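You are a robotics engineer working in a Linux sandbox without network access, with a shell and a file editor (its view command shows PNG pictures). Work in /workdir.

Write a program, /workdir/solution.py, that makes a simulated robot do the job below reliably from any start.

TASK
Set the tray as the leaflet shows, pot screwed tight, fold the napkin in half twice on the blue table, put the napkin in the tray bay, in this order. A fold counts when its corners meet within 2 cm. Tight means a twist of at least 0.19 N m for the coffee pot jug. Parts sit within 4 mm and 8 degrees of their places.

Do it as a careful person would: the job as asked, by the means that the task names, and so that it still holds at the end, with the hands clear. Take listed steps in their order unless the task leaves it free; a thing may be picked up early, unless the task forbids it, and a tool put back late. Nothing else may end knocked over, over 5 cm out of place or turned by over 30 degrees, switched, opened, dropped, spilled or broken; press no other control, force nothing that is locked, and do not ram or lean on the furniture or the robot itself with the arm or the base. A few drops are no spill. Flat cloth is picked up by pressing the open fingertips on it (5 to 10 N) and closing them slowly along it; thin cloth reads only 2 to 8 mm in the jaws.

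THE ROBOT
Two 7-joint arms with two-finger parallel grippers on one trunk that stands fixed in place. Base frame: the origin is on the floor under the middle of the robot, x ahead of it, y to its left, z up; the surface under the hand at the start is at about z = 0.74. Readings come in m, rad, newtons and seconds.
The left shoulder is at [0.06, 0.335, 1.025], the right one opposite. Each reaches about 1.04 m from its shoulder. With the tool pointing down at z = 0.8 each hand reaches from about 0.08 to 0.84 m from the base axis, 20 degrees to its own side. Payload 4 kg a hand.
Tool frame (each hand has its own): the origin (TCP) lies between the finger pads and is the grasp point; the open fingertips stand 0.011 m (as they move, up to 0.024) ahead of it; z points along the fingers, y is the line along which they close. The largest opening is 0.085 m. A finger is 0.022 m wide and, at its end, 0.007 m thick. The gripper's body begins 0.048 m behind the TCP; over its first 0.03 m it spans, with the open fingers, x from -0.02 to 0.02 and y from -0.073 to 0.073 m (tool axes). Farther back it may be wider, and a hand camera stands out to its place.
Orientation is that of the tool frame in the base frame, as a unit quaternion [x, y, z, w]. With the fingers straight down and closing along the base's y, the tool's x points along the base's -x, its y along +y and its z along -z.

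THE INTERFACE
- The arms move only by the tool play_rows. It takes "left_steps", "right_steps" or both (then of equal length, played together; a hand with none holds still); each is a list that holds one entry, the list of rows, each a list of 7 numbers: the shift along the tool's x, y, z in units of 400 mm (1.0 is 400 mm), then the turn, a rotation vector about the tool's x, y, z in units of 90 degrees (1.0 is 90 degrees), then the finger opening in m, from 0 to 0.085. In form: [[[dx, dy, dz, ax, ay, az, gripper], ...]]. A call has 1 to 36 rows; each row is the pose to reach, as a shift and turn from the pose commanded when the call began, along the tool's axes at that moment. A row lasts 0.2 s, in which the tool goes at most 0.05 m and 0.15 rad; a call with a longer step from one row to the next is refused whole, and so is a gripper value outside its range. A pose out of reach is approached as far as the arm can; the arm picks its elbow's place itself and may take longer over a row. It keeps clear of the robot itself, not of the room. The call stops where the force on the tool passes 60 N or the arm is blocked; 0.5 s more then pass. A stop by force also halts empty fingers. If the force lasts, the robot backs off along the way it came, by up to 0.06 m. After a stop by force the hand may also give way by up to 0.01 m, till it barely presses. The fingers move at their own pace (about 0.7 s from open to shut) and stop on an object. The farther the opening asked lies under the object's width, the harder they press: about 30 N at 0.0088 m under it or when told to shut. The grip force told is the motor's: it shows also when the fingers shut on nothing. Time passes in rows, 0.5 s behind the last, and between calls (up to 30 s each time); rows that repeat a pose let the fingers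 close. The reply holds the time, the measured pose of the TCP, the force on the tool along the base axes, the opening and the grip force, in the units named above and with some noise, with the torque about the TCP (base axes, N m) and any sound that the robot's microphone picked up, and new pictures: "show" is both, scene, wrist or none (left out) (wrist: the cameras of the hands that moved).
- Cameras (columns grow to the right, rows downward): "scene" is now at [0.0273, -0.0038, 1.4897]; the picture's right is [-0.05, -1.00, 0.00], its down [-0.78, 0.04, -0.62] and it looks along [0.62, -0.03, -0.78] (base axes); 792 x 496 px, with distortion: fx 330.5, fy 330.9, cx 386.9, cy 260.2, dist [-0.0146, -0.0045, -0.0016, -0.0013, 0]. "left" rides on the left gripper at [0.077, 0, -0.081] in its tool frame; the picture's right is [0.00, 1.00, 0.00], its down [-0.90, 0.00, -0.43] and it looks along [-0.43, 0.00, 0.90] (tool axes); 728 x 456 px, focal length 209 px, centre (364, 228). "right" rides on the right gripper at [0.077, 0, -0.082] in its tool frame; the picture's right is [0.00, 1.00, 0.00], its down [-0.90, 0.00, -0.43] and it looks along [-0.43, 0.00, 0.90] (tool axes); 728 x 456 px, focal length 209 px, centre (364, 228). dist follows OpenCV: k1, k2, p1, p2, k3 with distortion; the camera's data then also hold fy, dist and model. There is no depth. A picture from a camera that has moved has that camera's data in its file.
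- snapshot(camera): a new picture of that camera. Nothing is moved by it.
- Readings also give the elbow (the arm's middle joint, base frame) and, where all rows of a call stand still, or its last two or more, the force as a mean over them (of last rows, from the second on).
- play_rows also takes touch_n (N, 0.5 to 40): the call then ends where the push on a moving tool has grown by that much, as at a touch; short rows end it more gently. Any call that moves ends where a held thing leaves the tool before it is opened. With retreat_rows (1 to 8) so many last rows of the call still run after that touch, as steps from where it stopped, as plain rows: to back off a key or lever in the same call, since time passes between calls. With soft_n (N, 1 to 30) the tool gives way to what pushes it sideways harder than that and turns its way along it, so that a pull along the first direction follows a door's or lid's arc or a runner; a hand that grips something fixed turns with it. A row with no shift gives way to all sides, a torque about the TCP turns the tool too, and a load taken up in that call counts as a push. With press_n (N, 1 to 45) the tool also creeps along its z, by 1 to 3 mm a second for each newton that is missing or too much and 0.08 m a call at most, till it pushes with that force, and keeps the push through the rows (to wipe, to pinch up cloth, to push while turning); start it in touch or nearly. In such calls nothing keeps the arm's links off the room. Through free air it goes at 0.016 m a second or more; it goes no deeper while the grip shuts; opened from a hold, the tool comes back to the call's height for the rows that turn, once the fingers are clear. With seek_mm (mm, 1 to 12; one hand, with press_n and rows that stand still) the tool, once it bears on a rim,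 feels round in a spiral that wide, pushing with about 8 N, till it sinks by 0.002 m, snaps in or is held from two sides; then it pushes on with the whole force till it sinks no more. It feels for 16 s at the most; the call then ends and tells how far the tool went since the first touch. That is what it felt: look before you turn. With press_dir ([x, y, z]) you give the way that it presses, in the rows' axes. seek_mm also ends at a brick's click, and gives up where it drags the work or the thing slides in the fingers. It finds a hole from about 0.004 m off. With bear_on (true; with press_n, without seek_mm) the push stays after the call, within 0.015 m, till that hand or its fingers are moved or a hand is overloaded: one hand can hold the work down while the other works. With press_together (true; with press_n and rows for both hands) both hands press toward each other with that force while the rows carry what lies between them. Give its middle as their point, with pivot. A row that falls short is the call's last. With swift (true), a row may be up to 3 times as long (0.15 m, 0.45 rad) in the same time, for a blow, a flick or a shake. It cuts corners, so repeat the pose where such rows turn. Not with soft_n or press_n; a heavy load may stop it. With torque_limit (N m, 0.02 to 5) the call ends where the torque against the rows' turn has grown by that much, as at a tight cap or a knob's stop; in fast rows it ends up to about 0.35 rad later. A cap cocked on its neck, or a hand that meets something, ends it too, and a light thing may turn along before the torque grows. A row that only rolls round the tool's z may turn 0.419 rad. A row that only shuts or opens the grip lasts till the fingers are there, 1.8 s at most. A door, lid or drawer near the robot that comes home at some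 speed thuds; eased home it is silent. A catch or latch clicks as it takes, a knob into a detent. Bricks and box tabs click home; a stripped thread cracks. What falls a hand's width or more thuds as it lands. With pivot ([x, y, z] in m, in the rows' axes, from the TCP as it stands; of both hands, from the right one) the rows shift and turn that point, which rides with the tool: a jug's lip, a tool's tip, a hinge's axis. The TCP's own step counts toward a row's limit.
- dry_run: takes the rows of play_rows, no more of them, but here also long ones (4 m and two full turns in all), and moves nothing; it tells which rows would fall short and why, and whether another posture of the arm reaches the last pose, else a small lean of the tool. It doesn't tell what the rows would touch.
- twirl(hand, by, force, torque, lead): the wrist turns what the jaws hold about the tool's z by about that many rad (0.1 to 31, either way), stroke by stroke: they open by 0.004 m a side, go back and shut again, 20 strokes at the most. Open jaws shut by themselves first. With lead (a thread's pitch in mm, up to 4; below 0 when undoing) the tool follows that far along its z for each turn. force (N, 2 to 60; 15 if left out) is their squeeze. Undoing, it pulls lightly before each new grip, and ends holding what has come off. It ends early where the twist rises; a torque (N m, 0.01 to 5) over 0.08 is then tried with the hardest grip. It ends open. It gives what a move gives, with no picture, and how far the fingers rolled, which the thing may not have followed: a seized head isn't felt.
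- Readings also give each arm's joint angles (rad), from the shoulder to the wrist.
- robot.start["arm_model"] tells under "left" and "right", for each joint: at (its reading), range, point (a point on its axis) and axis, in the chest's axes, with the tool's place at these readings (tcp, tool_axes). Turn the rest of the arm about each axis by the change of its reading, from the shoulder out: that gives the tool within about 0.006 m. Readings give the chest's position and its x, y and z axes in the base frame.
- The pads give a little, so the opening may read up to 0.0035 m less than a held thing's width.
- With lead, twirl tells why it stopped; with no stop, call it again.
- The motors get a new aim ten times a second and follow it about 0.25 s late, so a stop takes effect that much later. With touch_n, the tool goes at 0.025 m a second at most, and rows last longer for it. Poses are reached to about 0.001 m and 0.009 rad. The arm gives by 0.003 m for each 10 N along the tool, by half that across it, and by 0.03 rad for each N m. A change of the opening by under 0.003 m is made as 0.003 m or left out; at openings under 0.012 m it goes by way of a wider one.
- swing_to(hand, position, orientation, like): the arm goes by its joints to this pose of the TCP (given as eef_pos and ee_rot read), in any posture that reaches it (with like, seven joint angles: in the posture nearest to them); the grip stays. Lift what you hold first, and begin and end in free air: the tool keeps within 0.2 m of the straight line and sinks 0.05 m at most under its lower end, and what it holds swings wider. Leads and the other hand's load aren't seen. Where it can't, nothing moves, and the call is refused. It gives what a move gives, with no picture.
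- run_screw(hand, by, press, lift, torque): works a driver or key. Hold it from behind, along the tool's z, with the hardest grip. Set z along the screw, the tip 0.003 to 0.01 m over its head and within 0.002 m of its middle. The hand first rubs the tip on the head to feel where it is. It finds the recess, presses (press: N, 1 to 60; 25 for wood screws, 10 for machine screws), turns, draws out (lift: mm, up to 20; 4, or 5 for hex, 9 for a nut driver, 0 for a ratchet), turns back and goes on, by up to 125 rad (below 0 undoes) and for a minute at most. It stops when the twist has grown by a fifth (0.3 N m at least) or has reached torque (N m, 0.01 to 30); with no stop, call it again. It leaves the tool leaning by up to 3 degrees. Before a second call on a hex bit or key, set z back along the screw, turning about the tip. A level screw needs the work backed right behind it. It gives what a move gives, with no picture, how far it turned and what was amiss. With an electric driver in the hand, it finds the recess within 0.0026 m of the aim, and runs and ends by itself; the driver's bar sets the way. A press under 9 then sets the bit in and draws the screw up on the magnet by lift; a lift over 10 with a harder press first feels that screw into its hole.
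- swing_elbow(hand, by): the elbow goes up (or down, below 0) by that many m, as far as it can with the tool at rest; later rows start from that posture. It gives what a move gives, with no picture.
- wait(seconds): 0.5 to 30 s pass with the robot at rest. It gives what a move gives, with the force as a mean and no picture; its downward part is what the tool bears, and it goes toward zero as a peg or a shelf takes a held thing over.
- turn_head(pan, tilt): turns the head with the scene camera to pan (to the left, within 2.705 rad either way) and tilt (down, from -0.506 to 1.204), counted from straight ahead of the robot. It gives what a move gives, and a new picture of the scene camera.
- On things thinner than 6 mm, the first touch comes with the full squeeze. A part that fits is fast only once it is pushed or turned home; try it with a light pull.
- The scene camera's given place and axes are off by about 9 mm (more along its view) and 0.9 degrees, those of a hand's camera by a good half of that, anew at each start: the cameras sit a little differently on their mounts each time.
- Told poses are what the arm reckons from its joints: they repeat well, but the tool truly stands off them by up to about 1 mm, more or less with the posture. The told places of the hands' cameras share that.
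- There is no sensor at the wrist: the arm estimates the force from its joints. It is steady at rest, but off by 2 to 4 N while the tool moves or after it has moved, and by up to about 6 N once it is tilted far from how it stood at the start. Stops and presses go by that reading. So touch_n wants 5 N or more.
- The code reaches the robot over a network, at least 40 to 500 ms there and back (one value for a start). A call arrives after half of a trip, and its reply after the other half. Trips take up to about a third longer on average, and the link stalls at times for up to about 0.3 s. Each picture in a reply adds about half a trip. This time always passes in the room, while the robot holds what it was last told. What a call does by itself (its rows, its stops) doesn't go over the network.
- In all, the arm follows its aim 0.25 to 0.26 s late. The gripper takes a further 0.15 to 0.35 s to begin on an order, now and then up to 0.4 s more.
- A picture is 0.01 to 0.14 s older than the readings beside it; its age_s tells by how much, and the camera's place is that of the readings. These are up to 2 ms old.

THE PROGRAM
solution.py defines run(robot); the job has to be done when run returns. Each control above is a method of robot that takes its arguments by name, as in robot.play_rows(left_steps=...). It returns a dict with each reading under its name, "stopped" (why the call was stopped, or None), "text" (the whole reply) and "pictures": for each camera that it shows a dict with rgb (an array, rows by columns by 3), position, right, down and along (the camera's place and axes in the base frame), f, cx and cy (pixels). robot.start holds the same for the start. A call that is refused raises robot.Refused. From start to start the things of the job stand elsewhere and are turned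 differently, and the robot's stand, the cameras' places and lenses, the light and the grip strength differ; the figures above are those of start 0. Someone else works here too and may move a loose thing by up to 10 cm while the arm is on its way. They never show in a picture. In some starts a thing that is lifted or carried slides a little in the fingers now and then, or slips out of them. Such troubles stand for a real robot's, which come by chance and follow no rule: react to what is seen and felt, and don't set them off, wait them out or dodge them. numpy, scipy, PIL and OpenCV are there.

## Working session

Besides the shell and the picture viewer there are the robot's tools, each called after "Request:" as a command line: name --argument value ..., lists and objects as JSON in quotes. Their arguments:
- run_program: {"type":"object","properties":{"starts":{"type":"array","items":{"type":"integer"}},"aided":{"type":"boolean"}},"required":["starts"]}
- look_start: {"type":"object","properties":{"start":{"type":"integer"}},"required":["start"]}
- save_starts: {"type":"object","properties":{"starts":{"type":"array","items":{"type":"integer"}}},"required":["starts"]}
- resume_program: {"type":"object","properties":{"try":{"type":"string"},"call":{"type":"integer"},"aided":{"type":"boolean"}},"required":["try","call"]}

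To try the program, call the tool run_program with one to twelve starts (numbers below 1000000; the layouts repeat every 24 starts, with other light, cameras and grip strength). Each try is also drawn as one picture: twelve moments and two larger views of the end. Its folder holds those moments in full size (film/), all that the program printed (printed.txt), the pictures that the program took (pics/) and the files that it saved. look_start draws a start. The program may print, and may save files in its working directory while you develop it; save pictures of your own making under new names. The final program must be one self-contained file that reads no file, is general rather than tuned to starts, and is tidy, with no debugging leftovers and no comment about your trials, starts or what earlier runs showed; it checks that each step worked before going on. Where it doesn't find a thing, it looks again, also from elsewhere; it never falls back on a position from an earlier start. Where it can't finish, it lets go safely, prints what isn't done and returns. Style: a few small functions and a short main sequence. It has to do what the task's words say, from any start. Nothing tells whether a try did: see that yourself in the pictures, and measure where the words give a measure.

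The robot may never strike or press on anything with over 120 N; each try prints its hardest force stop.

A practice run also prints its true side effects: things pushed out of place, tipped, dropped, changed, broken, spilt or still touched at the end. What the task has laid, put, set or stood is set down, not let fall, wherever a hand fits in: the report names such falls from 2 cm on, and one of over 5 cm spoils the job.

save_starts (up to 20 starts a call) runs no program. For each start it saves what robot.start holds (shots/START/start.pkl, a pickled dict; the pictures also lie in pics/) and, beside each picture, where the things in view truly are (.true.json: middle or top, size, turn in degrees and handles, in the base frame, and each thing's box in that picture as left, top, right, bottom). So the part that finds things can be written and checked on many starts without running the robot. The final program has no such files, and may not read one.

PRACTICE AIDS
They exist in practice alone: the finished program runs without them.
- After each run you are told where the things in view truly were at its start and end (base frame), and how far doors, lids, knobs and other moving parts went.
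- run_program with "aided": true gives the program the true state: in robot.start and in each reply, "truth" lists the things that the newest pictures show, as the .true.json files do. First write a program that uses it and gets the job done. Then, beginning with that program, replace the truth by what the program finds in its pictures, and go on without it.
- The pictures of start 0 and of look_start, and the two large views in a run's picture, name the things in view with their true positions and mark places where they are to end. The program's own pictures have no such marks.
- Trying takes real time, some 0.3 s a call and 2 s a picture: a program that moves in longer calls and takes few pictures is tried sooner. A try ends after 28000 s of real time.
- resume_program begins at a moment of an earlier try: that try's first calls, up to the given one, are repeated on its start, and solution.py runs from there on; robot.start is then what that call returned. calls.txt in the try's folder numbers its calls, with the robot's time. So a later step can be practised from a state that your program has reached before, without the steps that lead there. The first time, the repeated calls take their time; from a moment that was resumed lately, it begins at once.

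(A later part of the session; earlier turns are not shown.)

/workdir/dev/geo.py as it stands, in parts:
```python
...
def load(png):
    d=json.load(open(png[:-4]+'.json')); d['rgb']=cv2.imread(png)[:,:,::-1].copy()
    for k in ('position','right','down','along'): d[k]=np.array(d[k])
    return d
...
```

```bash
cd /workdir; cat dev/k0.py; echo -----------; cat dev/k5.py
```

```text
import numpy as np, cv2
from scipy.spatial.transform import Rotation as Rot
UP = np.array([0, 0, 1.0]); X = np.array([1.0, 0, 0]); Y = np.array([0, 1.0, 0]); TZ = 0.74
def unit(v): return np.array(v, float) / np.linalg.norm(v)
def flat(v): return np.array([v[0], v[1], 0.0])
def rot(v): return Rot.from_rotvec(v).as_matrix()
def hd(a): return np.array([np.cos(a), np.sin(a), 0.0])
def frame(cam, lean=(0, 0, 0)):
    """fingers down, camera toward cam; then the fingers are tipped toward lean by its length"""
    x = unit(flat(cam)); return rot(np.cross(lean, UP)) @ np.column_stack([x, np.cross(-UP, x), -UP])
def tip(w): return 0.024 - (0.057 - np.sqrt(0.057**2 - max(w/2 - 0.0063, 0)**2))
def line(a, b, n): return [np.array(a, float) + (np.array(b, float) - a) * k / n for k in range(1, n + 1)]
def mm(x): return '[' + ' '.join(str(int(round(v * 1e3))) for v in np.ravel(x)) + ']'
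def TN(r):
    t = [t for t in r['truth'] if t['name'] == 'napkin'][0]; return np.array(t['own_corners']), t['top_z']
def spread(C): return int(round(1e3 * max(np.linalg.norm(a - b) for a in C for b in C)))
def rep(C, e): return f"S={spread(C)} a{mm((C - C.mean(0)) @ e)} b{mm((C - C.mean(0)) @ np.cross(UP, e))}"
class Arm:
    def __init__(s, robot, name):
        s.robot, s.name, s.grip = robot, name, 0.085; s.side = 1 if name == 'left' else -1
        s.shoulder = np.array([0.06, 0.335 * s.side, 1.025]); s.read(robot.start); s.grip = min(s.w, 0.085) if s.w > 0.012 else 0.0
    def read(s, r):
        s.r = r; s.p = np.array(r[s.name + '_eef_pos']); s.R = Rot.from_quat(r[s.name + '_ee_rot']).as_matrix()
        s.F = np.array(r[s.name + '_wrist_force']); s.T = np.array(r[s.name + '_torque']); s.w = r[s.name + '_gripper_width']; s.q = np.array(r[s.name + '_joint angles'])
        return r
    @property
    def t(s): return s.p + s.R[:, 2] * tip(s.w)
    def rows(s, tips, Rs=None, grips=None):
        Rs = [s.R] * len(tips) if Rs is None else [Rs] * len(tips) if np.ndim(Rs) == 2 else Rs
        grips = [s.grip] * len(tips) if grips is None else grips; out = []
        for t, R, g in zip(tips, Rs, grips):
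            p = t - R[:, 2] * tip(g); d = np.linalg.norm(p - 0.31 * R[:, 2] - s.shoulder)
            if d > 0.732: print('REACH', s.name, mm(p), mm(d))
            out.append([*map(float, s.R.T @ (p - s.p) / 0.4), *map(float, Rot.from_matrix(s.R.T @ R).as_rotvec() / (np.pi / 2)), float(g)])
        s.grip = grips[-1]; return out
    def snap(s): return s.robot.snapshot(camera=s.name)
def play(arms, rows, **kw):
    r = arms[0].robot.play_rows(**{A.name + '_steps': [x] for A, x in zip(arms, rows)}, **kw)
    for A in arms: A.read(r)
    if r['stopped'] and 'touch_n' not in kw: print('STOP', r['stopped'])
    return r
def move(arms, tips, Rs=None, grip=None, step=0.04, turn=0.12, **kw):
    Rs = Rs or [A.R for A in arms]; rv = [Rot.from_matrix(R @ A.R.T).as_rotvec() for A, R in zip(arms, Rs)]
    n = int(max(max(np.linalg.norm(t - A.t) / step, np.linalg.norm(v) / turn) for A, t, v in zip(arms, tips, rv))) + 1
    return play(arms, [A.rows(line(A.t, t, n), [rot(v * k / n) @ A.R for k in range(1, n + 1)], None if grip is None else [grip] * n) for A, t, v in zip(arms, tips, rv)], **kw)
def go(A, t, R=None, **kw): return move([A], [np.array(t, float)], None if R is None else [R], **kw)
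def swing(A, t, R, q7):
    for k in range(4):
        try: return A.read(A.robot.swing_to(hand=A.name, position=[float(x) for x in t - R[:, 2] * tip(A.w) + 0.02 * k * UP], orientation=Rot.from_matrix(R).as_quat().tolist(), like=[-0.3, 0.8, -1, 1.5, 0.8, 1, q7]))
        except A.robot.Refused: go(A, A.t + 0.02 * UP, rot(0.3 * A.side * UP) @ A.R)
def pinch(arms, pts, Rs, w0, f, z=0.742, shift=0.0, end=0.0, step=0.0032, **kw):
    ps = [flat(p) + (z + 0.011 * abs(R[2, 0])) * UP for p, R in zip(pts, Rs)]
    move(arms, [p + 0.035 * UP for p in ps], Rs, grip=w0)
    play(arms, [A.rows(line(A.t, p + 0.003 * UP, 3) + [p + 0.001 * UP, p], R) for A, p, R in zip(arms, ps, Rs)])
    n = int((w0 - 0.012) / step); ws = [w0] * 3 + [w0 - (w0 - 0.012) * k / n for k in range(1, n + 1)] + [end] * 2
    for A in arms: A.grip = end
    return play(arms, [[[0, shift * (w0 - w) / 2 / 0.4, 0, 0, 0, 0, w] for w in ws]] * len(arms), press_n=f, **kw)
def hoist(arms, off, rv=(0, 0, 0), n=10, **kw):
    return play(arms, [A.rows([A.t + off * np.array([(k / n) ** 2, (k / n) ** 2, k / n]) for k in range(1, n + 1)], [rot(np.array(rv) * k / n) @ A.R for k in range(1, n + 1)]) for A in arms], **kw)
def lay(arms, m, hang, roll, z0=TZ, end=0.008, **kw):
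    """from hanging: sweep along m while coming down"""
    h = arms[0].t[2] - z0; prof = line([0, h], [0.01, min(h, hang + 0.008)], 2); prof += line(prof[-1], [0.055, hang - 0.016], 5); prof += line(prof[-1], [0.055 + (hang - 0.016 - end) * 1.12, end], 12)
    a = np.cross(UP, m); rolls = np.r_[np.zeros(7), np.linspace(0, roll, 12)]
    return play(arms, [A.rows([flat(A.t) + s * m + (z0 + h) * UP for s, h in prof], [rot(a * r) @ A.R for r in rolls]) for A in arms], **kw)
def letgo(arms, w=0.024, up=0.06, **kw):
    return play(arms, [A.rows([A.t] * 4 + line(A.t, A.t - 0.035 * A.R[:, 2], 3) + line(A.t - 0.035 * A.R[:, 2], A.t - 0.035 * A.R[:, 2] + up * UP, 2), None, [0.012, 0.018] + [w] * 7) for A in arms], **kw)
def fold1(robot, L, A, spine, w1=0.042, m=-1, keep=False):
    C, _ = TN(robot.start)
    C = C[np.argsort(C[:, 1])]; a, b = C[2:].mean(0), C[:2].mean(0); e = unit(flat(a - b)); n = m * X
    Rs = [frame(-e), frame(e, 0.1 * e)]; arms = [L, A]
    swing(A, flat(b) - 0.03 * Y + 0.88 * UP, Rs[1], 0.8); swing(L, flat(a) + 0.88 * UP, Rs[0], 0.8)
    robot.turn_head(pan=0.3, tilt=0.95)
    pinch(arms, [a - 0.016 * e, b + 0.016 * e], Rs, w1, 7); s = f"F1 w={mm([L.w*10, A.w*10])}"
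    d = np.linalg.norm(L.t - A.t) / 2; yaw = np.arctan2(e[0], e[1]); hoist(arms, 0.1 * UP, n=5)
    move(arms, [spine - 0.173 * n + X_.side * d * Y + 0.912 * UP for X_ in arms], [rot(0.15 * np.cross(UP, n)) @ rot(yaw * UP) @ X_.R for X_ in arms], step=0.025); e = Y
    lay(arms, n, 0.15 - w1 / 2, 0)
    C, z = TN(letgo([A] if keep else arms, show='scene')); C = C[np.argsort(C[:, 1])]; print(s, f"{mm(C[0] - C[1])}{mm(C[2] - C[3])} top={z}")
    return C, e, n
def yellow(pic, z):
    im = pic['rgb'].astype(float); m = ((im[..., 0] - im[..., 2] > 0.12 * im[..., 0]) & (im[..., 1] > 0.68 * im[..., 0]) & (im[..., 0] > 110)).astype(np.uint8)
    v, u = np.nonzero(cv2.morphologyEx(m, cv2.MORPH_OPEN, np.ones((3, 3))))
    d = np.array(pic['along']) + np.outer((u - pic['cx']) / pic['f'], pic['right']) + np.outer((v - pic['cy']) / pic['f'], pic['down'])
    o = np.array(pic['position']); return o + d * ((z - o[2]) / d[:, 2:])
def dice(robot): return np.random.default_rng(int(robot.start['pictures']['scene']['f'] * 1000))
def scoop(A, c, u, lean=0.8, depth=0.022, cam=1, **kw):
    """face grip on a corner c that overhangs the table's edge; u points into the cloth"""
    R = frame(cam * np.cross(UP, u), lean * u); y = R[:, 1] * np.sign(R[2, 1]); f = flat(c) + depth * u + TZ * UP
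    go(A, f - 0.05 * u + 0.0425 * y + 0.02 * UP, R, grip=0.085)
    P = line(A.t, f - 0.045 * u + 0.0425 * y - 0.035 * UP, 3) + line(f - 0.045 * u + 0.0425 * y - 0.035 * UP, f + 0.0425 * y - 0.035 * UP, 3) + line(f + 0.0425 * y - 0.035 * UP, f + 0.0425 * y + 0.005 * UP, 5)
    play([A], [A.rows(P)], **kw); ws = list(np.linspace(0.075, 0.012, 8)) + [0, 0]
    return play([A], [A.rows([f + 0.005 * UP + y * w / 2 for w in [0.085] + ws[:-1]], None, ws)], **kw)
def flip(arms, ends, Rmid, Rend, h=0.11, n=20, **kw):
    rows = []
    for A, b, Rm, Re in zip(arms, ends, Rmid, Rend):
        s = np.arange(1, n + 1) / n; P = [A.t + (b - A.t) * (1 - np.cos(np.pi * k)) / 2 + h * np.sin(np.pi * k) ** 1.3 * UP for k in np.minimum(s, 1 - 1e-9)]
        v1, v2 = Rot.from_matrix(Rm @ A.R.T).as_rotvec(), Rot.from_matrix(Re @ Rm.T).as_rotvec()
        rows.append(A.rows(P, [rot(v1 * 2 * k) @ A.R if k <= 0.5 else rot(v2 * (2 * k - 1)) @ Rm for k in s]))
    return play(arms, rows, **kw)
-----------
def run(robot):
    L, A = Arm(robot, 'left'), Arm(robot, 'right'); arms = [L, A]
    xe = [t for t in robot.start['truth'] if t['name'] == 'coffee tray'][0]['centre'][0] - 0.255
    C, e, n = fold1(robot, L, A, np.array([xe - 0.028 + 0.135, 0.15, 0]), m=1, keep=True)
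    a, b = flat(C[:2].mean(0)), flat(C[2:].mean(0))
    go(L, L.t, frame(-Y, -0.2 * X)); go(A, [0.33, 0.1, 0.84], frame(Y, 0.6 * X))
    u = hd(0.15); scoop(A, b - 0.014 * Y, u, lean=0.65, depth=0.021, show='wrist'); print('scoop', mm(A.w * 10), mm(A.t), np.round(A.q, 2))
    mid = (a + b)[1]; ends = [np.array([L.t[0], mid - L.t[1], 0.754]), a + 0.021 * X + 0.012 * Y + 0.752 * UP]
    D, z = TN(flip(arms, ends, [frame(X, -0.1 * X), frame(X, 0.7 * X)], [frame([0.5, 1, 0], -0.2 * X), frame(-Y, 0.65 * X)], n=26, show='both')); print('flipped', mm([L.w * 10, A.w * 10]), rep(D, X), np.round(A.q, 2))
    letgo(arms, w=0.03); go(L, [0.55, 0.15, 0.86], frame([-0.3, -1, 0], [-0.1, -0.2, 0])); C, z = TN(L.snap()); print(rep(C, X), z, mm(C))
    if spread(C) > 40: return
    u = hd(0.7); c = flat(C.mean(0)); go(A, A.t + [-0.02, 0, 0.0], frame(-np.cross(UP, u), 0.65 * u)); scoop(A, c, u, lean=0.7, depth=0.026, cam=-1, show='wrist'); print('scoop', mm(A.w * 10), mm(A.t), np.round(A.q, 2))
    go(L, [0.62, 0.32, 0.9], frame([-0.6, -1, 0], [-0.4, -0.7, 0]))
    D, z = TN(hoist([A], 0.22 * UP + 0.2 * u, 0.7 * np.cross(UP, u), n=14, show='scene')); L.snap(); print('hang', mm(A.w * 10), rep(D, u), mm(D[:, 2]))
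    go(A, [0.56, 0.2, A.t[2]], step=0.02); lay([A], -u, 0.19, 0.7, end=0.008); L.snap(); letgo([A], w=0.03); go(A, A.t + 0.05 * UP - 0.1 * Y); go(L, [0.55, 0.25, 0.88], frame([-0.3, -1, 0], [-0.1, -0.2, 0])); C, z = TN(L.snap()); print(rep(C, u), z)
```

```bash
cd /workdir; cat dev/base.py; echo ------; cat dev/e3.py; echo ------; cat dev/e4.py; echo -----; cat dev/geo.py; echo ----; cat v/tab.txt | head -60
```

```text
import numpy as np, cv2, pickle
from scipy.spatial.transform import Rotation as Rot

def down(yaw=0.0, lean=0.0):
    """Tool axes: fingers down, camera on the -x side, turned by yaw about z; lean tips the fingers away from the camera's side."""
    R0 = np.diag([-1.0, 1.0, -1.0])
    return Rot.from_euler('z', yaw).as_matrix() @ Rot.from_euler('y', -lean).as_matrix() @ R0

class Arm:
    def __init__(s, robot, name):
        s.robot, s.name = robot, name
        s.grip = 0.085
        s.read(robot.start)
    def read(s, r):
        s.r = r
        s.p = np.array(r[s.name + '_eef_pos']); s.R = Rot.from_quat(r[s.name + '_ee_rot']).as_matrix()
        s.F = np.array(r[s.name + '_wrist_force']); s.T = np.array(r[s.name + '_torque']); s.w = r[s.name + '_gripper_width']
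        s.q = np.array(r[s.name + '_joint angles'])
        return r
    def rows(s, p=None, R=None, grip=None, step=0.04, turn=0.13, n=None):
        p = s.p if p is None else np.array(p, float); R = s.R if R is None else R
        if grip is not None: s.grip = grip
        d = s.R.T @ (p - s.p); a = Rot.from_matrix(s.R.T @ R).as_rotvec()
        n = n or max(1, int(np.ceil(max(np.linalg.norm(d) / step, np.linalg.norm(a) / turn))))
        return [[*(d * k / n / 0.4), *(a * k / n / (np.pi / 2)), s.grip] for k in range(1, n + 1)]
    def play(s, rows, **kw):
        return s.read(s.robot.play_rows(**{s.name + '_steps': [[[float(x) for x in r] for r in rows]]}, **kw))
    def go(s, p=None, R=None, grip=None, step=0.04, turn=0.13, fine=False, **kw):
        p = s.p if p is None else np.array(p, float); R = s.R if R is None else R
        for _ in range(5):
            rows = s.rows(p, R, grip, step, turn)
            r = s.play(rows[:36], **kw)
            if len(rows) <= 36 or r['stopped']: break
        if fine and not r['stopped']:
            r = s.play(s.rows(p, R))
        return r
    def snap(s):
        return s.robot.snapshot(camera=s.name)['pictures'][s.name]
    def st(s):
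        return f"{s.name} p={np.round(s.p,4)} F={np.round(s.F,1)} T={np.round(s.T,3)} w={s.w:.4f} q={np.round(s.q,2)} stop={s.r['stopped']}"

def truth(r, name):
    return [t for t in r['truth'] if t['name'] == name]

def pose(head, lean):
    """camera on top; fingers lean toward heading"""
    return down(np.pi + head, -lean)
def tip(w): return 0.024 - (0.057 - np.sqrt(0.057**2 - max(w/2 - 0.0063, 0)**2))
def at(pt, R, w, depth): return np.array(pt, float) - R[:, 2] * (tip(w) - depth)
def heading(arm, p): return np.arctan2(p[1] - (0.335 if arm.name == 'left' else -0.335), p[0] - 0.06)
def look(robot):
    r = robot.snapshot(camera='scene'); return r
def tell(r, *names):
    for t in r['truth']:
        if any(n in t['name'] for n in names): print('   ', t['name'], t.get('centre'), 'yaw', t.get('yaw'), 'tilt', t.get('tilt'), t.get('foot_top_z'), {k: v for k, v in t.items() if k not in ('name','centre','yaw','tilt','foot_top_z','size','box')})
UP = np.array([0, 0, 1.0])
def flip(A):
    s = 1 if A.name == 'left' else -1
    A.go([0.45, 0.35 * s, 1.0], down(1.5 * s)); A.go([0.45, 0.35 * s, 1.0], down(3.0 * s, -0.3))
LIKE = {'right': [-0.3, 0.8, -1.0, 1.5, 0.8, 1.0, -0.7], 'left': [-0.3, 0.8, -1.0, 1.5, 0.8, 1.0, -0.7]}
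def swing(A, p, R, like=None):
    return A.read(A.robot.swing_to(hand=A.name, position=[float(x) for x in p], orientation=Rot.from_matrix(R).as_quat().tolist(), like=like or LIKE[A.name]))
def find(robot, A, name, near):
    r = robot.snapshot(camera=A.name); c = [t for t in r['truth'] if t['name'] == name]
    t = min(c, key=lambda t: np.linalg.norm(np.array(t['centre'][:2]) - near[:2])); p = np.array(t['centre'][:2])
    if 'jug' in name: y = np.radians(t['yaw']); p = p - 0.010 * np.array([np.cos(y), np.sin(y)])
    return p
------
def carry(robot, A, name, src, dst, w, depth, lean=0.3, hs=None, hd=None, op=0.018, over=0.05, release=True, squeeze=0.005):
    src = np.array(src)
    for k in range(3):
        R = pose(heading(A, src) if hs is None else hs, lean)
        p = at(src, R, w, depth)
        A.go(np.r_[p[:2], max(0.87, A.p[2]) if k == 0 else 0.86], R, grip=min(0.085, w + op)); A.go(p + 0.035 * UP, R, fine=True)
        c = find(robot, A, name, src); d = np.linalg.norm(c - src[:2]); src[:2] = c
        if d < 0.002: break
    A.go(p, R, step=0.01); print(name, 'at', A.st())
    A.play(A.rows(grip=w - squeeze)); print(' grip', A.st(), A.r[A.name + '_grip_force'])
    R2 = pose(heading(A, dst) if hd is None else hd, lean); p2 = at(dst, R2, w, depth)
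    zc = max(p[2] + 0.09, p2[2] + over)
    A.go(np.r_[p[:2], zc], R, step=0.02); A.snap()
    A.go(np.r_[p2[:2], zc], R2); A.go(p2 + over * UP, R2, fine=True); print(' over', A.st()); A.snap()
    A.go(p2 + 0.012 * UP, R2, step=0.01, touch_n=8); print(' near', A.st())
    A.go(p2 - 0.004 * UP, R2, step=0.003, touch_n=6); print(' down', A.st(), 'dz', np.round(A.p - p2, 4))
    if release:
        A.play(A.rows(grip=w + 0.012)); A.go(A.p + 0.06 * UP, step=0.02); r = robot.snapshot(camera=A.name); tell(r, name)
def run(robot):
    L, A = Arm(robot, 'left'), Arm(robot, 'right')
    T = robot.start['truth']
    def th(n, i=0): return [t for t in T if t['name'] == n][i]
    def xy(n, i=0): return np.array(th(n, i)['centre'][:2])
    swing(L, [0.5, 0.4, 1.0], pose(0, 0.3)); swing(A, [0.5, -0.2, 1.0], pose(0, 0.3)); print(L.st()); print(A.st())
    pot = xy('coffee tray') + [0.055, 0.139]
    carry(robot, A, 'coffee pot boiler', [*xy('coffee pot boiler'), 0.74 + 0.053], [*pot, 0.745 + 0.053], 0.054, 0.004, over=0.03, lean=0.65)
    carry(robot, A, 'coffee funnel', [*xy('coffee funnel'), th('coffee funnel')['foot_top_z'][1] - 0.001], [*pot, 0.745 + 0.065], 0.046, 0.005, over=0.06)
    carry(robot, A, 'filter gasket', [*xy('filter gasket'), 0.7635], [*pot, 0.745 + 0.069], 0.046, 0.003, over=0.02)
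    y = np.radians(th('coffee pot jug')['yaw']); c = xy('coffee pot jug') - 0.010 * np.array([np.cos(y), np.sin(y)])
    h = (y + np.pi / 2) % np.pi - np.pi / 2
    carry(robot, A, 'coffee pot jug', [*c, 0.74 + 0.068], [*pot, 0.745 + 0.054 + 0.068], 0.072, 0.012, lean=0, hs=h, hd=0.5, over=0.04, release=False)
    r = robot.snapshot(camera='scene'); tell(r, 'pot', 'funnel', 'gasket')
------
def brief(robot):
    r = robot.snapshot(camera='scene')
    d = {t['name'][-3:]: t for t in r['truth']}
    return f"jug {d['jug']['yaw']} boiler {d['ler']['yaw']} rel {(d['jug']['yaw']-d['ler']['yaw']+180)%360-180} tilt {d['jug']['tilt']} z {d['jug']['centre'][2]} tray {d['ray']['centre'][:2]}"
def hd(A): return np.degrees(np.arctan2(A.R[1, 1], A.R[0, 1])) + 90
def stroke(A, c, a, step=0.08, **kw):
    n = int(np.ceil(abs(a) / step)); up = A.R.T @ UP
    rows = [[0, 0, 0, *(up * a * (i + 1) / n / (np.pi / 2)), A.grip] for i in range(n)]
    if 'press_n' in kw: kw['press_dir'] = (-up).tolist()
    return A.play(rows, pivot=(A.R.T @ (c - A.p)).tolist(), **kw)
def run(robot):
    L, A = Arm(robot, 'left'), Arm(robot, 'right')
    A.play(A.rows(grip=0.085)); A.go(A.p + 0.04 * UP)
    c = np.array([0.6738, -0.061, 0.871]); h = np.radians(52)
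    A.go(R=pose(-1.0, 0)); R = pose(h, 0.5); p = at(c, R, 0.072, 0.016)
    A.go(p + 0.045 * UP, R); A.go(p, fine=True); A.play(A.rows(grip=0.0)); print(A.st(), brief(robot))
    def do(a, f):
        r = stroke(A, c, a, **({'press_n': f} if f else {})); T = A.T[2]
        print(a, f, 'hd', round(hd(A), 1), 'z', A.p[2], A.F, T, A.w, (r['stopped'] or '')[:80], brief(robot))
    do(0.25, 0); do(-0.5, 0); do(-0.3, 4); do(0.25, 0); do(-0.3, 8); do(0.2, 0); do(-0.3, 14); do(0.2, 0); do(0.2, 4); do(0.2, 8); do(0.2, 12); do(-0.5, 0)
-----
import json,cv2,numpy as np,glob
from scipy.spatial.transform import Rotation as Rot
from scipy.optimize import least_squares
def load(png):
    d=json.load(open(png[:-4]+'.json')); d['rgb']=cv2.imread(png)[:,:,::-1].copy()
    for k in ('position','right','down','along'): d[k]=np.array(d[k])
    return d
def cam(d,cal=None):
    A=np.c_[d['right'],d['down'],d['along']]; u,_,vt=np.linalg.svd(A); A=u@vt; p=d['position']
    if cal is not None: p=p+A@cal[:3]; A=A@Rot.from_rotvec(cal[3:6]).as_matrix()
    return p,A
def proj(d,P,cal=None):
    p,A=cam(d,cal); q=(np.asarray(P)-p)@A; x=q[...,0]/q[...,2]; y=q[...,1]/q[...,2]
    if 'dist' in d:
        k1,k2,p1,p2,k3=d['dist']; r=x*x+y*y; g=1+r*(k1+r*(k2+r*k3))
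        x,y=x*g+2*p1*x*y+p2*(r+2*x*x),y*g+p1*(r+2*y*y)+2*p2*x*y
    return np.stack([d['f']*x+d['cx'],d.get('fy',d['f'])*y+d['cy']],-1)
def plane(d,o,u,v,hu,hv,res,cal=None):
    a=np.arange(-hu,hu+1e-9,res); b=np.arange(-hv,hv+1e-9,res)
    P=np.array(o)+a[None,:,None]*np.array(u)+b[:,None,None]*np.array(v)
    m=proj(d,P,cal).astype(np.float32)
    return cv2.remap(d['rgb'],m[...,0],m[...,1],cv2.INTER_CUBIC)
def ba(pics,verbose=True):
    sift=cv2.SIFT_create(contrastThreshold=0.015); K=[]
    for d in pics:
        g=cv2.cvtColor(d['rgb'],cv2.COLOR_RGB2GRAY); m=np.ones_like(g); m[265:]=0
        g2=cv2.resize(g,None,fx=2,fy=2,interpolation=cv2.INTER_CUBIC)
        k,de=sift.detectAndCompute(g2,cv2.resize(m,None,fx=2,fy=2)); K.append((np.array([x.pt for x in k])/2-0.25-0.125,de))
    M=[]
    for i in range(len(pics)):
        for j in range(i):
            ms=cv2.BFMatcher().knnMatch(K[i][1],K[j][1],k=2)
            ms=[a for a,b in ms if a.distance<0.75*b.distance]
            if len(ms)>6 and np.linalg.norm(pics[i]['position']-pics[j]['position'])>0.02: M.append((i,j,K[i][0][[a.queryIdx for a in ms]],K[j][0][[a.trainIdx for a in ms]]))
    def ray(d,uv,cal):
        p,A=cam(d,cal); r=np.c_[(uv[:,0]-d['cx'])/d['f'],(uv[:,1]-d['cy'])/d['f'],np.ones(len(uv))]@A.T
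        return p,r/np.linalg.norm(r,axis=1)[:,None]
    def res(cal):
        o=[]
        for i,j,a,b in M:
            p,r=ray(pics[i],a,cal); q,s=ray(pics[j],b,cal); t=(q-p)/np.linalg.norm(q-p)
            n1=np.cross(t,r);n2=np.cross(t,s)
            o.append(np.sum(n1*s,1)/np.sqrt(np.sum(n1**2,1)+np.sum(n2**2,1))*209)
        return np.concatenate(o)
    x=np.zeros(6)
    for fs in (3,1,0.4): r=least_squares(res,x,loss='cauchy',f_scale=fs,x_scale=0.01); x=r.x
    e=r.fun; ok=abs(e)<1
    if verbose: print('n',len(e),ok.sum(),'rms',e[ok].std(),'cal',np.round(x[:3]*1e3,2),np.round(np.degrees(x[3:]),3),'sd',np.round(np.sqrt(np.diag(np.linalg.inv(r.jac.T@r.jac)))*0.4*1e3,2))
    return x
if __name__=='__main__':
    P=[load(p) for p in sorted(glob.glob('runs/00[34]_start0/pics/*right.png'))]
    x=ba(P); np.save('v/cal0r.npy',x)
----
== coffee pot boiler
0 {'centre': [0.812, 0.027, 0.772], 'size': [0.071, 0.071, 0.064], 'yaw': -70.0, 'tilt': 0, 'foot_top_z': [0.74, 0.804]}
1 {'centre': [0.785, 0.073, 0.772], 'size': [0.071, 0.071, 0.064], 'yaw': -69.0, 'tilt': 0, 'foot_top_z': [0.74, 0.804]}
2 {'centre': [0.703, 0.123, 0.772], 'size': [0.071, 0.071, 0.064], 'yaw': -106.0, 'tilt': 0, 'foot_top_z': [0.74, 0.804]}
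3 {'centre': [0.829, -0.126, 0.772], 'size': [0.071, 0.071, 0.064], 'yaw': -115.0, 'tilt': 0, 'foot_top_z': [0.74, 0.804]}
4 {'centre': [0.702, -0.025, 0.772], 'size': [0.071, 0.071, 0.064], 'yaw': -80.0, 'tilt': 0, 'foot_top_z': [0.74, 0.804]}
5 {'centre': [0.7, -0.075, 0.772], 'size': [0.071, 0.071, 0.064], 'yaw': -90.0, 'tilt': 0, 'foot_top_z': [0.74, 0.804]}
6 {'centre': [0.769, -0.034, 0.772], 'size': [0.071, 0.071, 0.064], 'yaw': 70.0, 'tilt': 0, 'foot_top_z': [0.74, 0.804]}
7 {'centre': [0.771, 0.101, 0.772], 'size': [0.071, 0.071, 0.064], 'yaw': 6.0, 'tilt': 0, 'foot_top_z': [0.74, 0.804]}
8 {'centre': [0.826, 0.125, 0.772], 'size': [0.071, 0.071, 0.064], 'yaw': 18.0, 'tilt': 0, 'foot_top_z': [0.74, 0.804]}
9 {'centre': [0.831, 0.083, 0.772], 'size': [0.071, 0.071, 0.064], 'yaw': 160.0, 'tilt': 0, 'foot_top_z': [0.74, 0.804]}
10 {'centre': [0.891, -0.11, 0.772], 'size': [0.071, 0.071, 0.064], 'yaw': -92.0, 'tilt': 0, 'foot_top_z': [0.74, 0.804]}
11 {'centre': [0.747, 0.003, 0.772], 'size': [0.071, 0.071, 0.064], 'yaw': -82.0, 'tilt': 0, 'foot_top_z': [0.74, 0.804]}
12 {'centre': [0.815, 0.069, 0.772], 'size': [0.071, 0.071, 0.064], 'yaw': -1.0, 'tilt': 0, 'foot_top_z': [0.74, 0.804]}
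13 {'centre': [0.866, 0.107, 0.772], 'size': [0.071, 0.071, 0.064], 'yaw': -4.0, 'tilt': 0, 'foot_top_z': [0.74, 0.804]}
14 {'centre': [0.797, 0.028, 0.772], 'size': [0.071, 0.071, 0.064], 'yaw': -178.0, 'tilt': 0, 'foot_top_z': [0.74, 0.804]}
15 {'centre': [0.784, 0.03, 0.772], 'size': [0.071, 0.071, 0.064], 'yaw': -106.0, 'tilt': 0, 'foot_top_z': [0.74, 0.804]}
16 {'centre': [0.838, 0.112, 0.772], 'size': [0.071, 0.071, 0.064], 'yaw': 174.0, 'tilt': 0, 'foot_top_z': [0.74, 0.804]}
17 {'centre': [0.795, -0.032, 0.772], 'size': [0.071, 0.071, 0.064], 'yaw': -10.0, 'tilt': 0, 'foot_top_z': [0.74, 0.804]}
18 {'centre': [0.805, -0.078, 0.772], 'size': [0.071, 0.071, 0.064], 'yaw': -114.0, 'tilt': 0, 'foot_top_z': [0.74, 0.804]}
19 {'centre': [0.836, -0.073, 0.772], 'size': [0.071, 0.071, 0.064], 'yaw': -102.0, 'tilt': 0, 'foot_top_z': [0.74, 0.804]}
20 {'centre': [0.75, 0.039, 0.772], 'size': [0.071, 0.071, 0.064], 'yaw': 162.0, 'tilt': 0, 'foot_top_z': [0.74, 0.804]}
21 {'centre': [0.763, 0.022, 0.772], 'size': [0.071, 0.071, 0.064], 'yaw': -16.0, 'tilt': 0, 'foot_top_z': [0.74, 0.804]}
22 {'centre': [0.847, 0.101, 0.772], 'size': [0.071, 0.071, 0.064], 'yaw': -21.0, 'tilt': 0, 'foot_top_z': [0.74, 0.804]}
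23 {'centre': [0.787, 0.037, 0.772], 'size': [0.071, 0.071, 0.064], 'yaw': 13.0, 'tilt': 0, 'foot_top_z': [0.74, 0.804]}
24 {'centre': [0.812, 0.027, 0.772], 'size': [0.071, 0.071, 0.064], 'yaw': -70.0, 'tilt': 0, 'foot_top_z': [0.74, 0.804]}
25 {'centre': [0.785, 0.073, 0.772], 'size': [0.071, 0.071, 0.064], 'yaw': -69.0, 'tilt': 0, 'foot_top_z': [0.74, 0.804]}
== coffee funnel
0 {'centre': [0.53, -0.155, 0.779], 'size': [0.046, 0.046, 0.049], 'yaw': -90.0, 'tilt': 0, 'foot_top_z': [0.754, 0.804]}
1 {'centre': [0.477, -0.16, 0.779], 'size': [0.046, 0.046, 0.049], 'yaw': -94.0, 'tilt': 0, 'foot_top_z': [0.754, 0.804]}
2 {'centre': [0.445, -0.117, 0.765], 'size': [0.046, 0.046, 0.049], 'yaw': -4.0, 'tilt': 0, 'foot_top_z': [0.74, 0.789]}
3 {'centre': [0.52, -0.388, 0.779], 'size': [0.046, 0.046, 0.049], 'yaw': -96.0, 'tilt': 0, 'foot_top_z': [0.754, 0.804]}
4 {'centre': [0.523, -0.033, 0.765], 'size': [0.046, 0.046, 0.049], 'yaw': 0.0, 'tilt': 0, 'foot_top_z': [0.74, 0.789]}
5 {'centre': [0.425, -0.244, 0.779], 'size': [0.046, 0.046, 0.049], 'yaw': -86.0, 'tilt': 0, 'foot_top_z': [0.754, 0.804]}
6 {'centre': [0.68, 0.073, 0.765], 'size': [0.046, 0.046, 0.049], 'yaw': -24.0, 'tilt': 0, 'foot_top_z': [0.74, 0.789]}
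7 {'centre': [0.436, -0.121, 0.765], 'size': [0.046, 0.046, 0.049], 'yaw': -21.0, 'tilt': 0, 'foot_top_z': [0.74, 0.789]}
8 {'centre': [0.487, -0.127, 0.779], 'size': [0.046, 0.046, 0.049], 'yaw': -99.0, 'tilt': 0, 'foot_top_z': [0.754, 0.804]}
9 {'centre': [0.455, -0.442, 0.765], 'size': [0.046, 0.046, 0.049], 'yaw': -136.0, 'tilt': 0, 'foot_top_z': [0.74, 0.789]}
10 {'centre': [0.482, -0.268, 0.779], 'size': [0.046, 0.046, 0.049], 'yaw': -85.0, 'tilt': 0, 'foot_top_z': [0.754, 0.804]}
11 {'centre': [0.465, 0.107, 0.765], 'size': [0.046, 0.046, 0.049], 'yaw': -64.0, 'tilt': 0, 'foot_top_z': [0.74, 0.789]}
12 {'centre': [0.52, -0.163, 0.779], 'size': [0.046, 0.046, 0.049], 'yaw': -87.0, 'tilt': 0, 'foot_top_z': [0.754, 0.804]}
13 {'centre': [0.534, -0.102, 0.779], 'size': [0.046, 0.046, 0.049], 'yaw': -82.0, 'tilt': 0, 'foot_top_z': [0.754, 0.804]}
14 {'centre': [0.476, -0.153, 0.779], 'size': [0.046, 0.046, 0.049], 'yaw': -87.0, 'tilt': 0, 'foot_top_z': [0.754, 0.804]}
15 {'centre': [0.501, -0.181, 0.779], 'size': [0.046, 0.046, 0.049], 'yaw': -89.0, 'tilt': 0, 'foot_top_z': [0.754, 0.804]}
16 {'centre': [0.46, -0.275, 0.765], 'size': [0.046, 0.046, 0.049], 'yaw': -165.0, 'tilt': 0, 'foot_top_z': [0.74, 0.789]}
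17 {'centre': [0.462, -0.219, 0.779], 'size': [0.046, 0.046, 0.049], 'yaw': -74.0, 'tilt': 0, 'foot_top_z': [0.754, 0.804]}
18 {'centre': [0.531, -0.25, 0.779], 'size': [0.046, 0.046, 0.049], 'yaw': -102.0, 'tilt': 0, 'foot_top_z': [0.754, 0.804]}
19 {'centre': [0.496, -0.315, 0.779], 'size': [0.046, 0.046, 0.049], 'yaw': -97.0, 'tilt': 0, 'foot_top_z': [0.754, 0.804]}
20 {'centre': [0.49, -0.157, 0.779], 'size': [0.046, 0.046, 0.049], 'yaw': -89.0, 'tilt': 0, 'foot_top_z': [0.754, 0.804]}
21 {'centre': [0.44, -0.161, 0.765], 'size': [0.046, 0.046, 0.049], 'yaw': 176.0, 'tilt': 0, 'foot_top_z': [0.74, 0.789]}
22 {'centre': [0.511, -0.285, 0.765], 'size': [0.046, 0.046, 0.049], 'yaw': 179.0, 'tilt': 0, 'foot_top_z': [0.74, 0.789]}
23 {'centre': [0.441, -0.157, 0.765], 'size': [0.046, 0.046, 0.049], 'yaw': 110.0, 'tilt': 0, 'foot_top_z': [0.74, 0.789]}
24 {'centre': [0.53, -0.155, 0.779], 'size': [0.046, 0.046, 0.049], 'yaw': -90.0, 'tilt': 0, 'foot_top_z': [0.754, 0.804]}
25 {'centre': [0.477, -0.16, 0.779], 'size': [0.046, 0.046, 0.049], 'yaw': -94.0, 'tilt': 0, 'foot_top_z': [0.754, 0.804]}
== filter gasket
0 {'centre': [0.53, -0.225, 0.762], 'size': [0.046, 0.046, 0.006], 'yaw': -90.0, 'tilt': 0, 'foot_top_z': [0.759, 0.765]}
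1 {'centre': [0.472, -0.23, 0.762], 'size': [0.046, 0.046, 0.006], 'yaw': -94.0, 'tilt': 0, 'foot_top_z': [0.759, 0.765]}
2 {'centre': [0.41, -0.194, 0.762], 'size': [0.046, 0.046, 0.006], 'yaw': -89.0, 'tilt': 0, 'foot_top_z': [0.759, 0.765]}
3 {'centre': [0.512, -0.458, 0.762], 'size': [0.046, 0.046, 0.006], 'yaw': -96.0, 'tilt': 0, 'foot_top_z': [0.759, 0.765]}
4 {'centre': [0.457, -0.351, 0.762], 'size': [0.046, 0.046, 0.006], 'yaw': -83.0, 'tilt': 0, 'foot_top_z': [0.759, 0.765]}
```

View /workdir/start0/pics/000_scene.png

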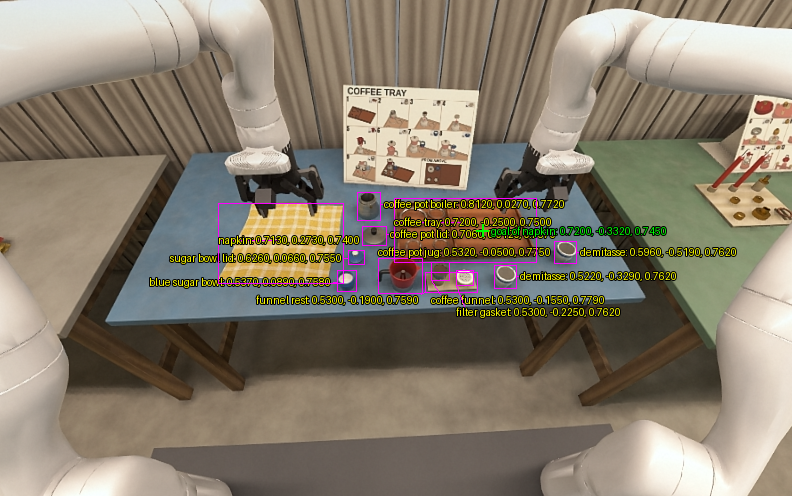

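```bash
cd /workdir; cat > dev/tab3.py <<'E'
import json,pickle,numpy as np
for s in range(24):
    T={}
    for c in ('scene','left','right'):
        for t in json.load(open(f'shots/{s}/pics/000_{c}.true.json'))['things']:
            T[(t['name'],tuple(t['centre']) if 'centre' in t else 0)]=t
    T=list(T.values()); tr=[t for t in T if t['name']=='coffee tray'][0]['centre']; xe=tr[0]-.255
    n=[t for t in T if t['name']=='napkin'][0]; C=np.array(n['own_corners']); C=C[np.argsort(C[:,1])]; a,b=C[2:].mean(0),C[:2].mean(0); e=(a-b)/np.linalg.norm(a-b)
    d=np.linalg.norm(b[:2]+.016*e[:2]-.03*e[:2]-[.06,-.335])
    bl=[(t['name'][-6:],round(t['centre'][0]-xe,2),round(t['centre'][1],2)) for t in T if 'centre' in t and t['name'] not in('napkin','coffee tray') and t['centre'][0]<xe+.22 and t['centre'][1]>-.06]
    print(s,'tray',tr[:2],'rmid',np.round(b[:2],2),'ang',round(np.degrees(np.arctan2(e[1],e[0]))),'d',round(d,3),bl)
E
python3 dev/tab3.py
```

```text
0 tray [0.72, -0.25] rmid [0.7  0.13] ang 85 d 0.776 [('r bowl', 0.07, 0.09), ('wl lid', 0.16, 0.07), ('ot jug', 0.07, -0.05)]
1 tray [0.67, -0.25] rmid [0.63 0.18] ang 102 d 0.759 [('r bowl', 0.07, 0.04), ('wl lid', 0.17, 0.07), ('ot jug', 0.07, -0.06)]
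2 tray [0.62, -0.2] rmid [0.52 0.23] ang 83 d 0.714 [('r bowl', 0.08, 0.12), ('wl lid', 0.16, 0.14), ('ot jug', 0.06, 0.01)]
3 tray [0.72, -0.4] rmid [0.63 0.04] ang 74 d 0.676 []
4 tray [0.62, -0.3] rmid [0.54 0.1 ] ang 89 d 0.635 [('funnel', 0.16, -0.03), ('r bowl', 0.04, 0.03)]
5 tray [0.62, -0.35] rmid [0.61 0.06] ang 108 d 0.677 [('wl lid', 0.18, -0.01)]
6 tray [0.67, -0.3] rmid [0.6  0.15] ang 81 d 0.713 [('r bowl', 0.03, 0.05), ('wl lid', 0.16, 0.01)]
7 tray [0.67, -0.2] rmid [0.68 0.23] ang 103 d 0.825 [('ot lid', 0.2, 0.08), ('r bowl', 0.03, 0.14), ('wl lid', 0.12, 0.15), ('ot jug', 0.08, 0.01)]
8 tray [0.67, -0.2] rmid [0.66 0.24] ang 100 d 0.817 [('r bowl', 0.07, 0.15), ('wl lid', 0.16, 0.1), ('ot jug', 0.04, 0.01)]
9 tray [0.67, -0.2] rmid [0.7  0.23] ang 105 d 0.847 [('r bowl', 0.14, 0.13), ('wl lid', 0.19, 0.04), ('ot jug', 0.06, 0.0)]
10 tray [0.67, -0.35] rmid [0.69 0.02] ang 89 d 0.715 [('r bowl', 0.07, -0.03)]
11 tray [0.67, -0.3] rmid [0.68 0.1 ] ang 91 d 0.749 [('funnel', 0.05, 0.11), ('r bowl', 0.06, 0.03), ('wl lid', 0.15, 0.04)]
12 tray [0.72, -0.25] rmid [0.65 0.14] ang 92 d 0.754 [('r bowl', 0.07, 0.07), ('wl lid', 0.15, 0.03), ('ot jug', 0.06, -0.05)]
13 tray [0.72, -0.2] rmid [0.77 0.23] ang 107 d 0.903 [('r bowl', 0.08, 0.13), ('wl lid', 0.19, 0.12), ('ot jug', 0.09, 0.01)]
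14 tray [0.67, -0.25] rmid [0.57 0.16] ang 90 d 0.702 [('r bowl', 0.15, 0.08), ('ot jug', 0.07, -0.04)]
15 tray [0.67, -0.25] rmid [0.72 0.2 ] ang 114 d 0.845 [('r bowl', 0.06, 0.08), ('wl lid', 0.14, 0.1), ('ot jug', 0.04, -0.04)]
16 tray [0.62, -0.2] rmid [0.55 0.2 ] ang 89 d 0.711 [('r bowl', 0.15, 0.04), ('wl lid', 0.15, 0.13), ('ot jug', 0.06, 0.01)]
17 tray [0.67, -0.3] rmid [0.61 0.13] ang 76 d 0.71 [('r bowl', 0.02, 0.02), ('wl lid', 0.12, 0.03)]
18 tray [0.72, -0.35] rmid [0.69 0.05] ang 92 d 0.729 [('r bowl', 0.06, -0.02)]
19 tray [0.67, -0.35] rmid [0.6  0.07] ang 91 d 0.67 [('r bowl', 0.06, -0.03)]
20 tray [0.67, -0.25] rmid [0.68 0.13] ang 95 d 0.768 [('r bowl', 0.11, 0.09), ('wl lid', 0.15, 0.0), ('ot jug', 0.06, -0.04)]
21 tray [0.67, -0.25] rmid [0.56 0.19] ang 76 d 0.716 [('r bowl', 0.07, 0.07), ('wl lid', 0.15, 0.07), ('ot jug', 0.07, -0.04)]
22 tray [0.67, -0.2] rmid [0.56 0.25] ang 72 d 0.757 [('r bowl', 0.06, 0.12), ('wl lid', 0.17, 0.08), ('ot jug', 0.04, -0.01)]
23 tray [0.67, -0.25] rmid [0.65 0.16] ang 96 d 0.758 [('r bowl', 0.06, 0.08), ('wl lid', 0.15, 0.02), ('ot jug', 0.05, -0.04)]
```

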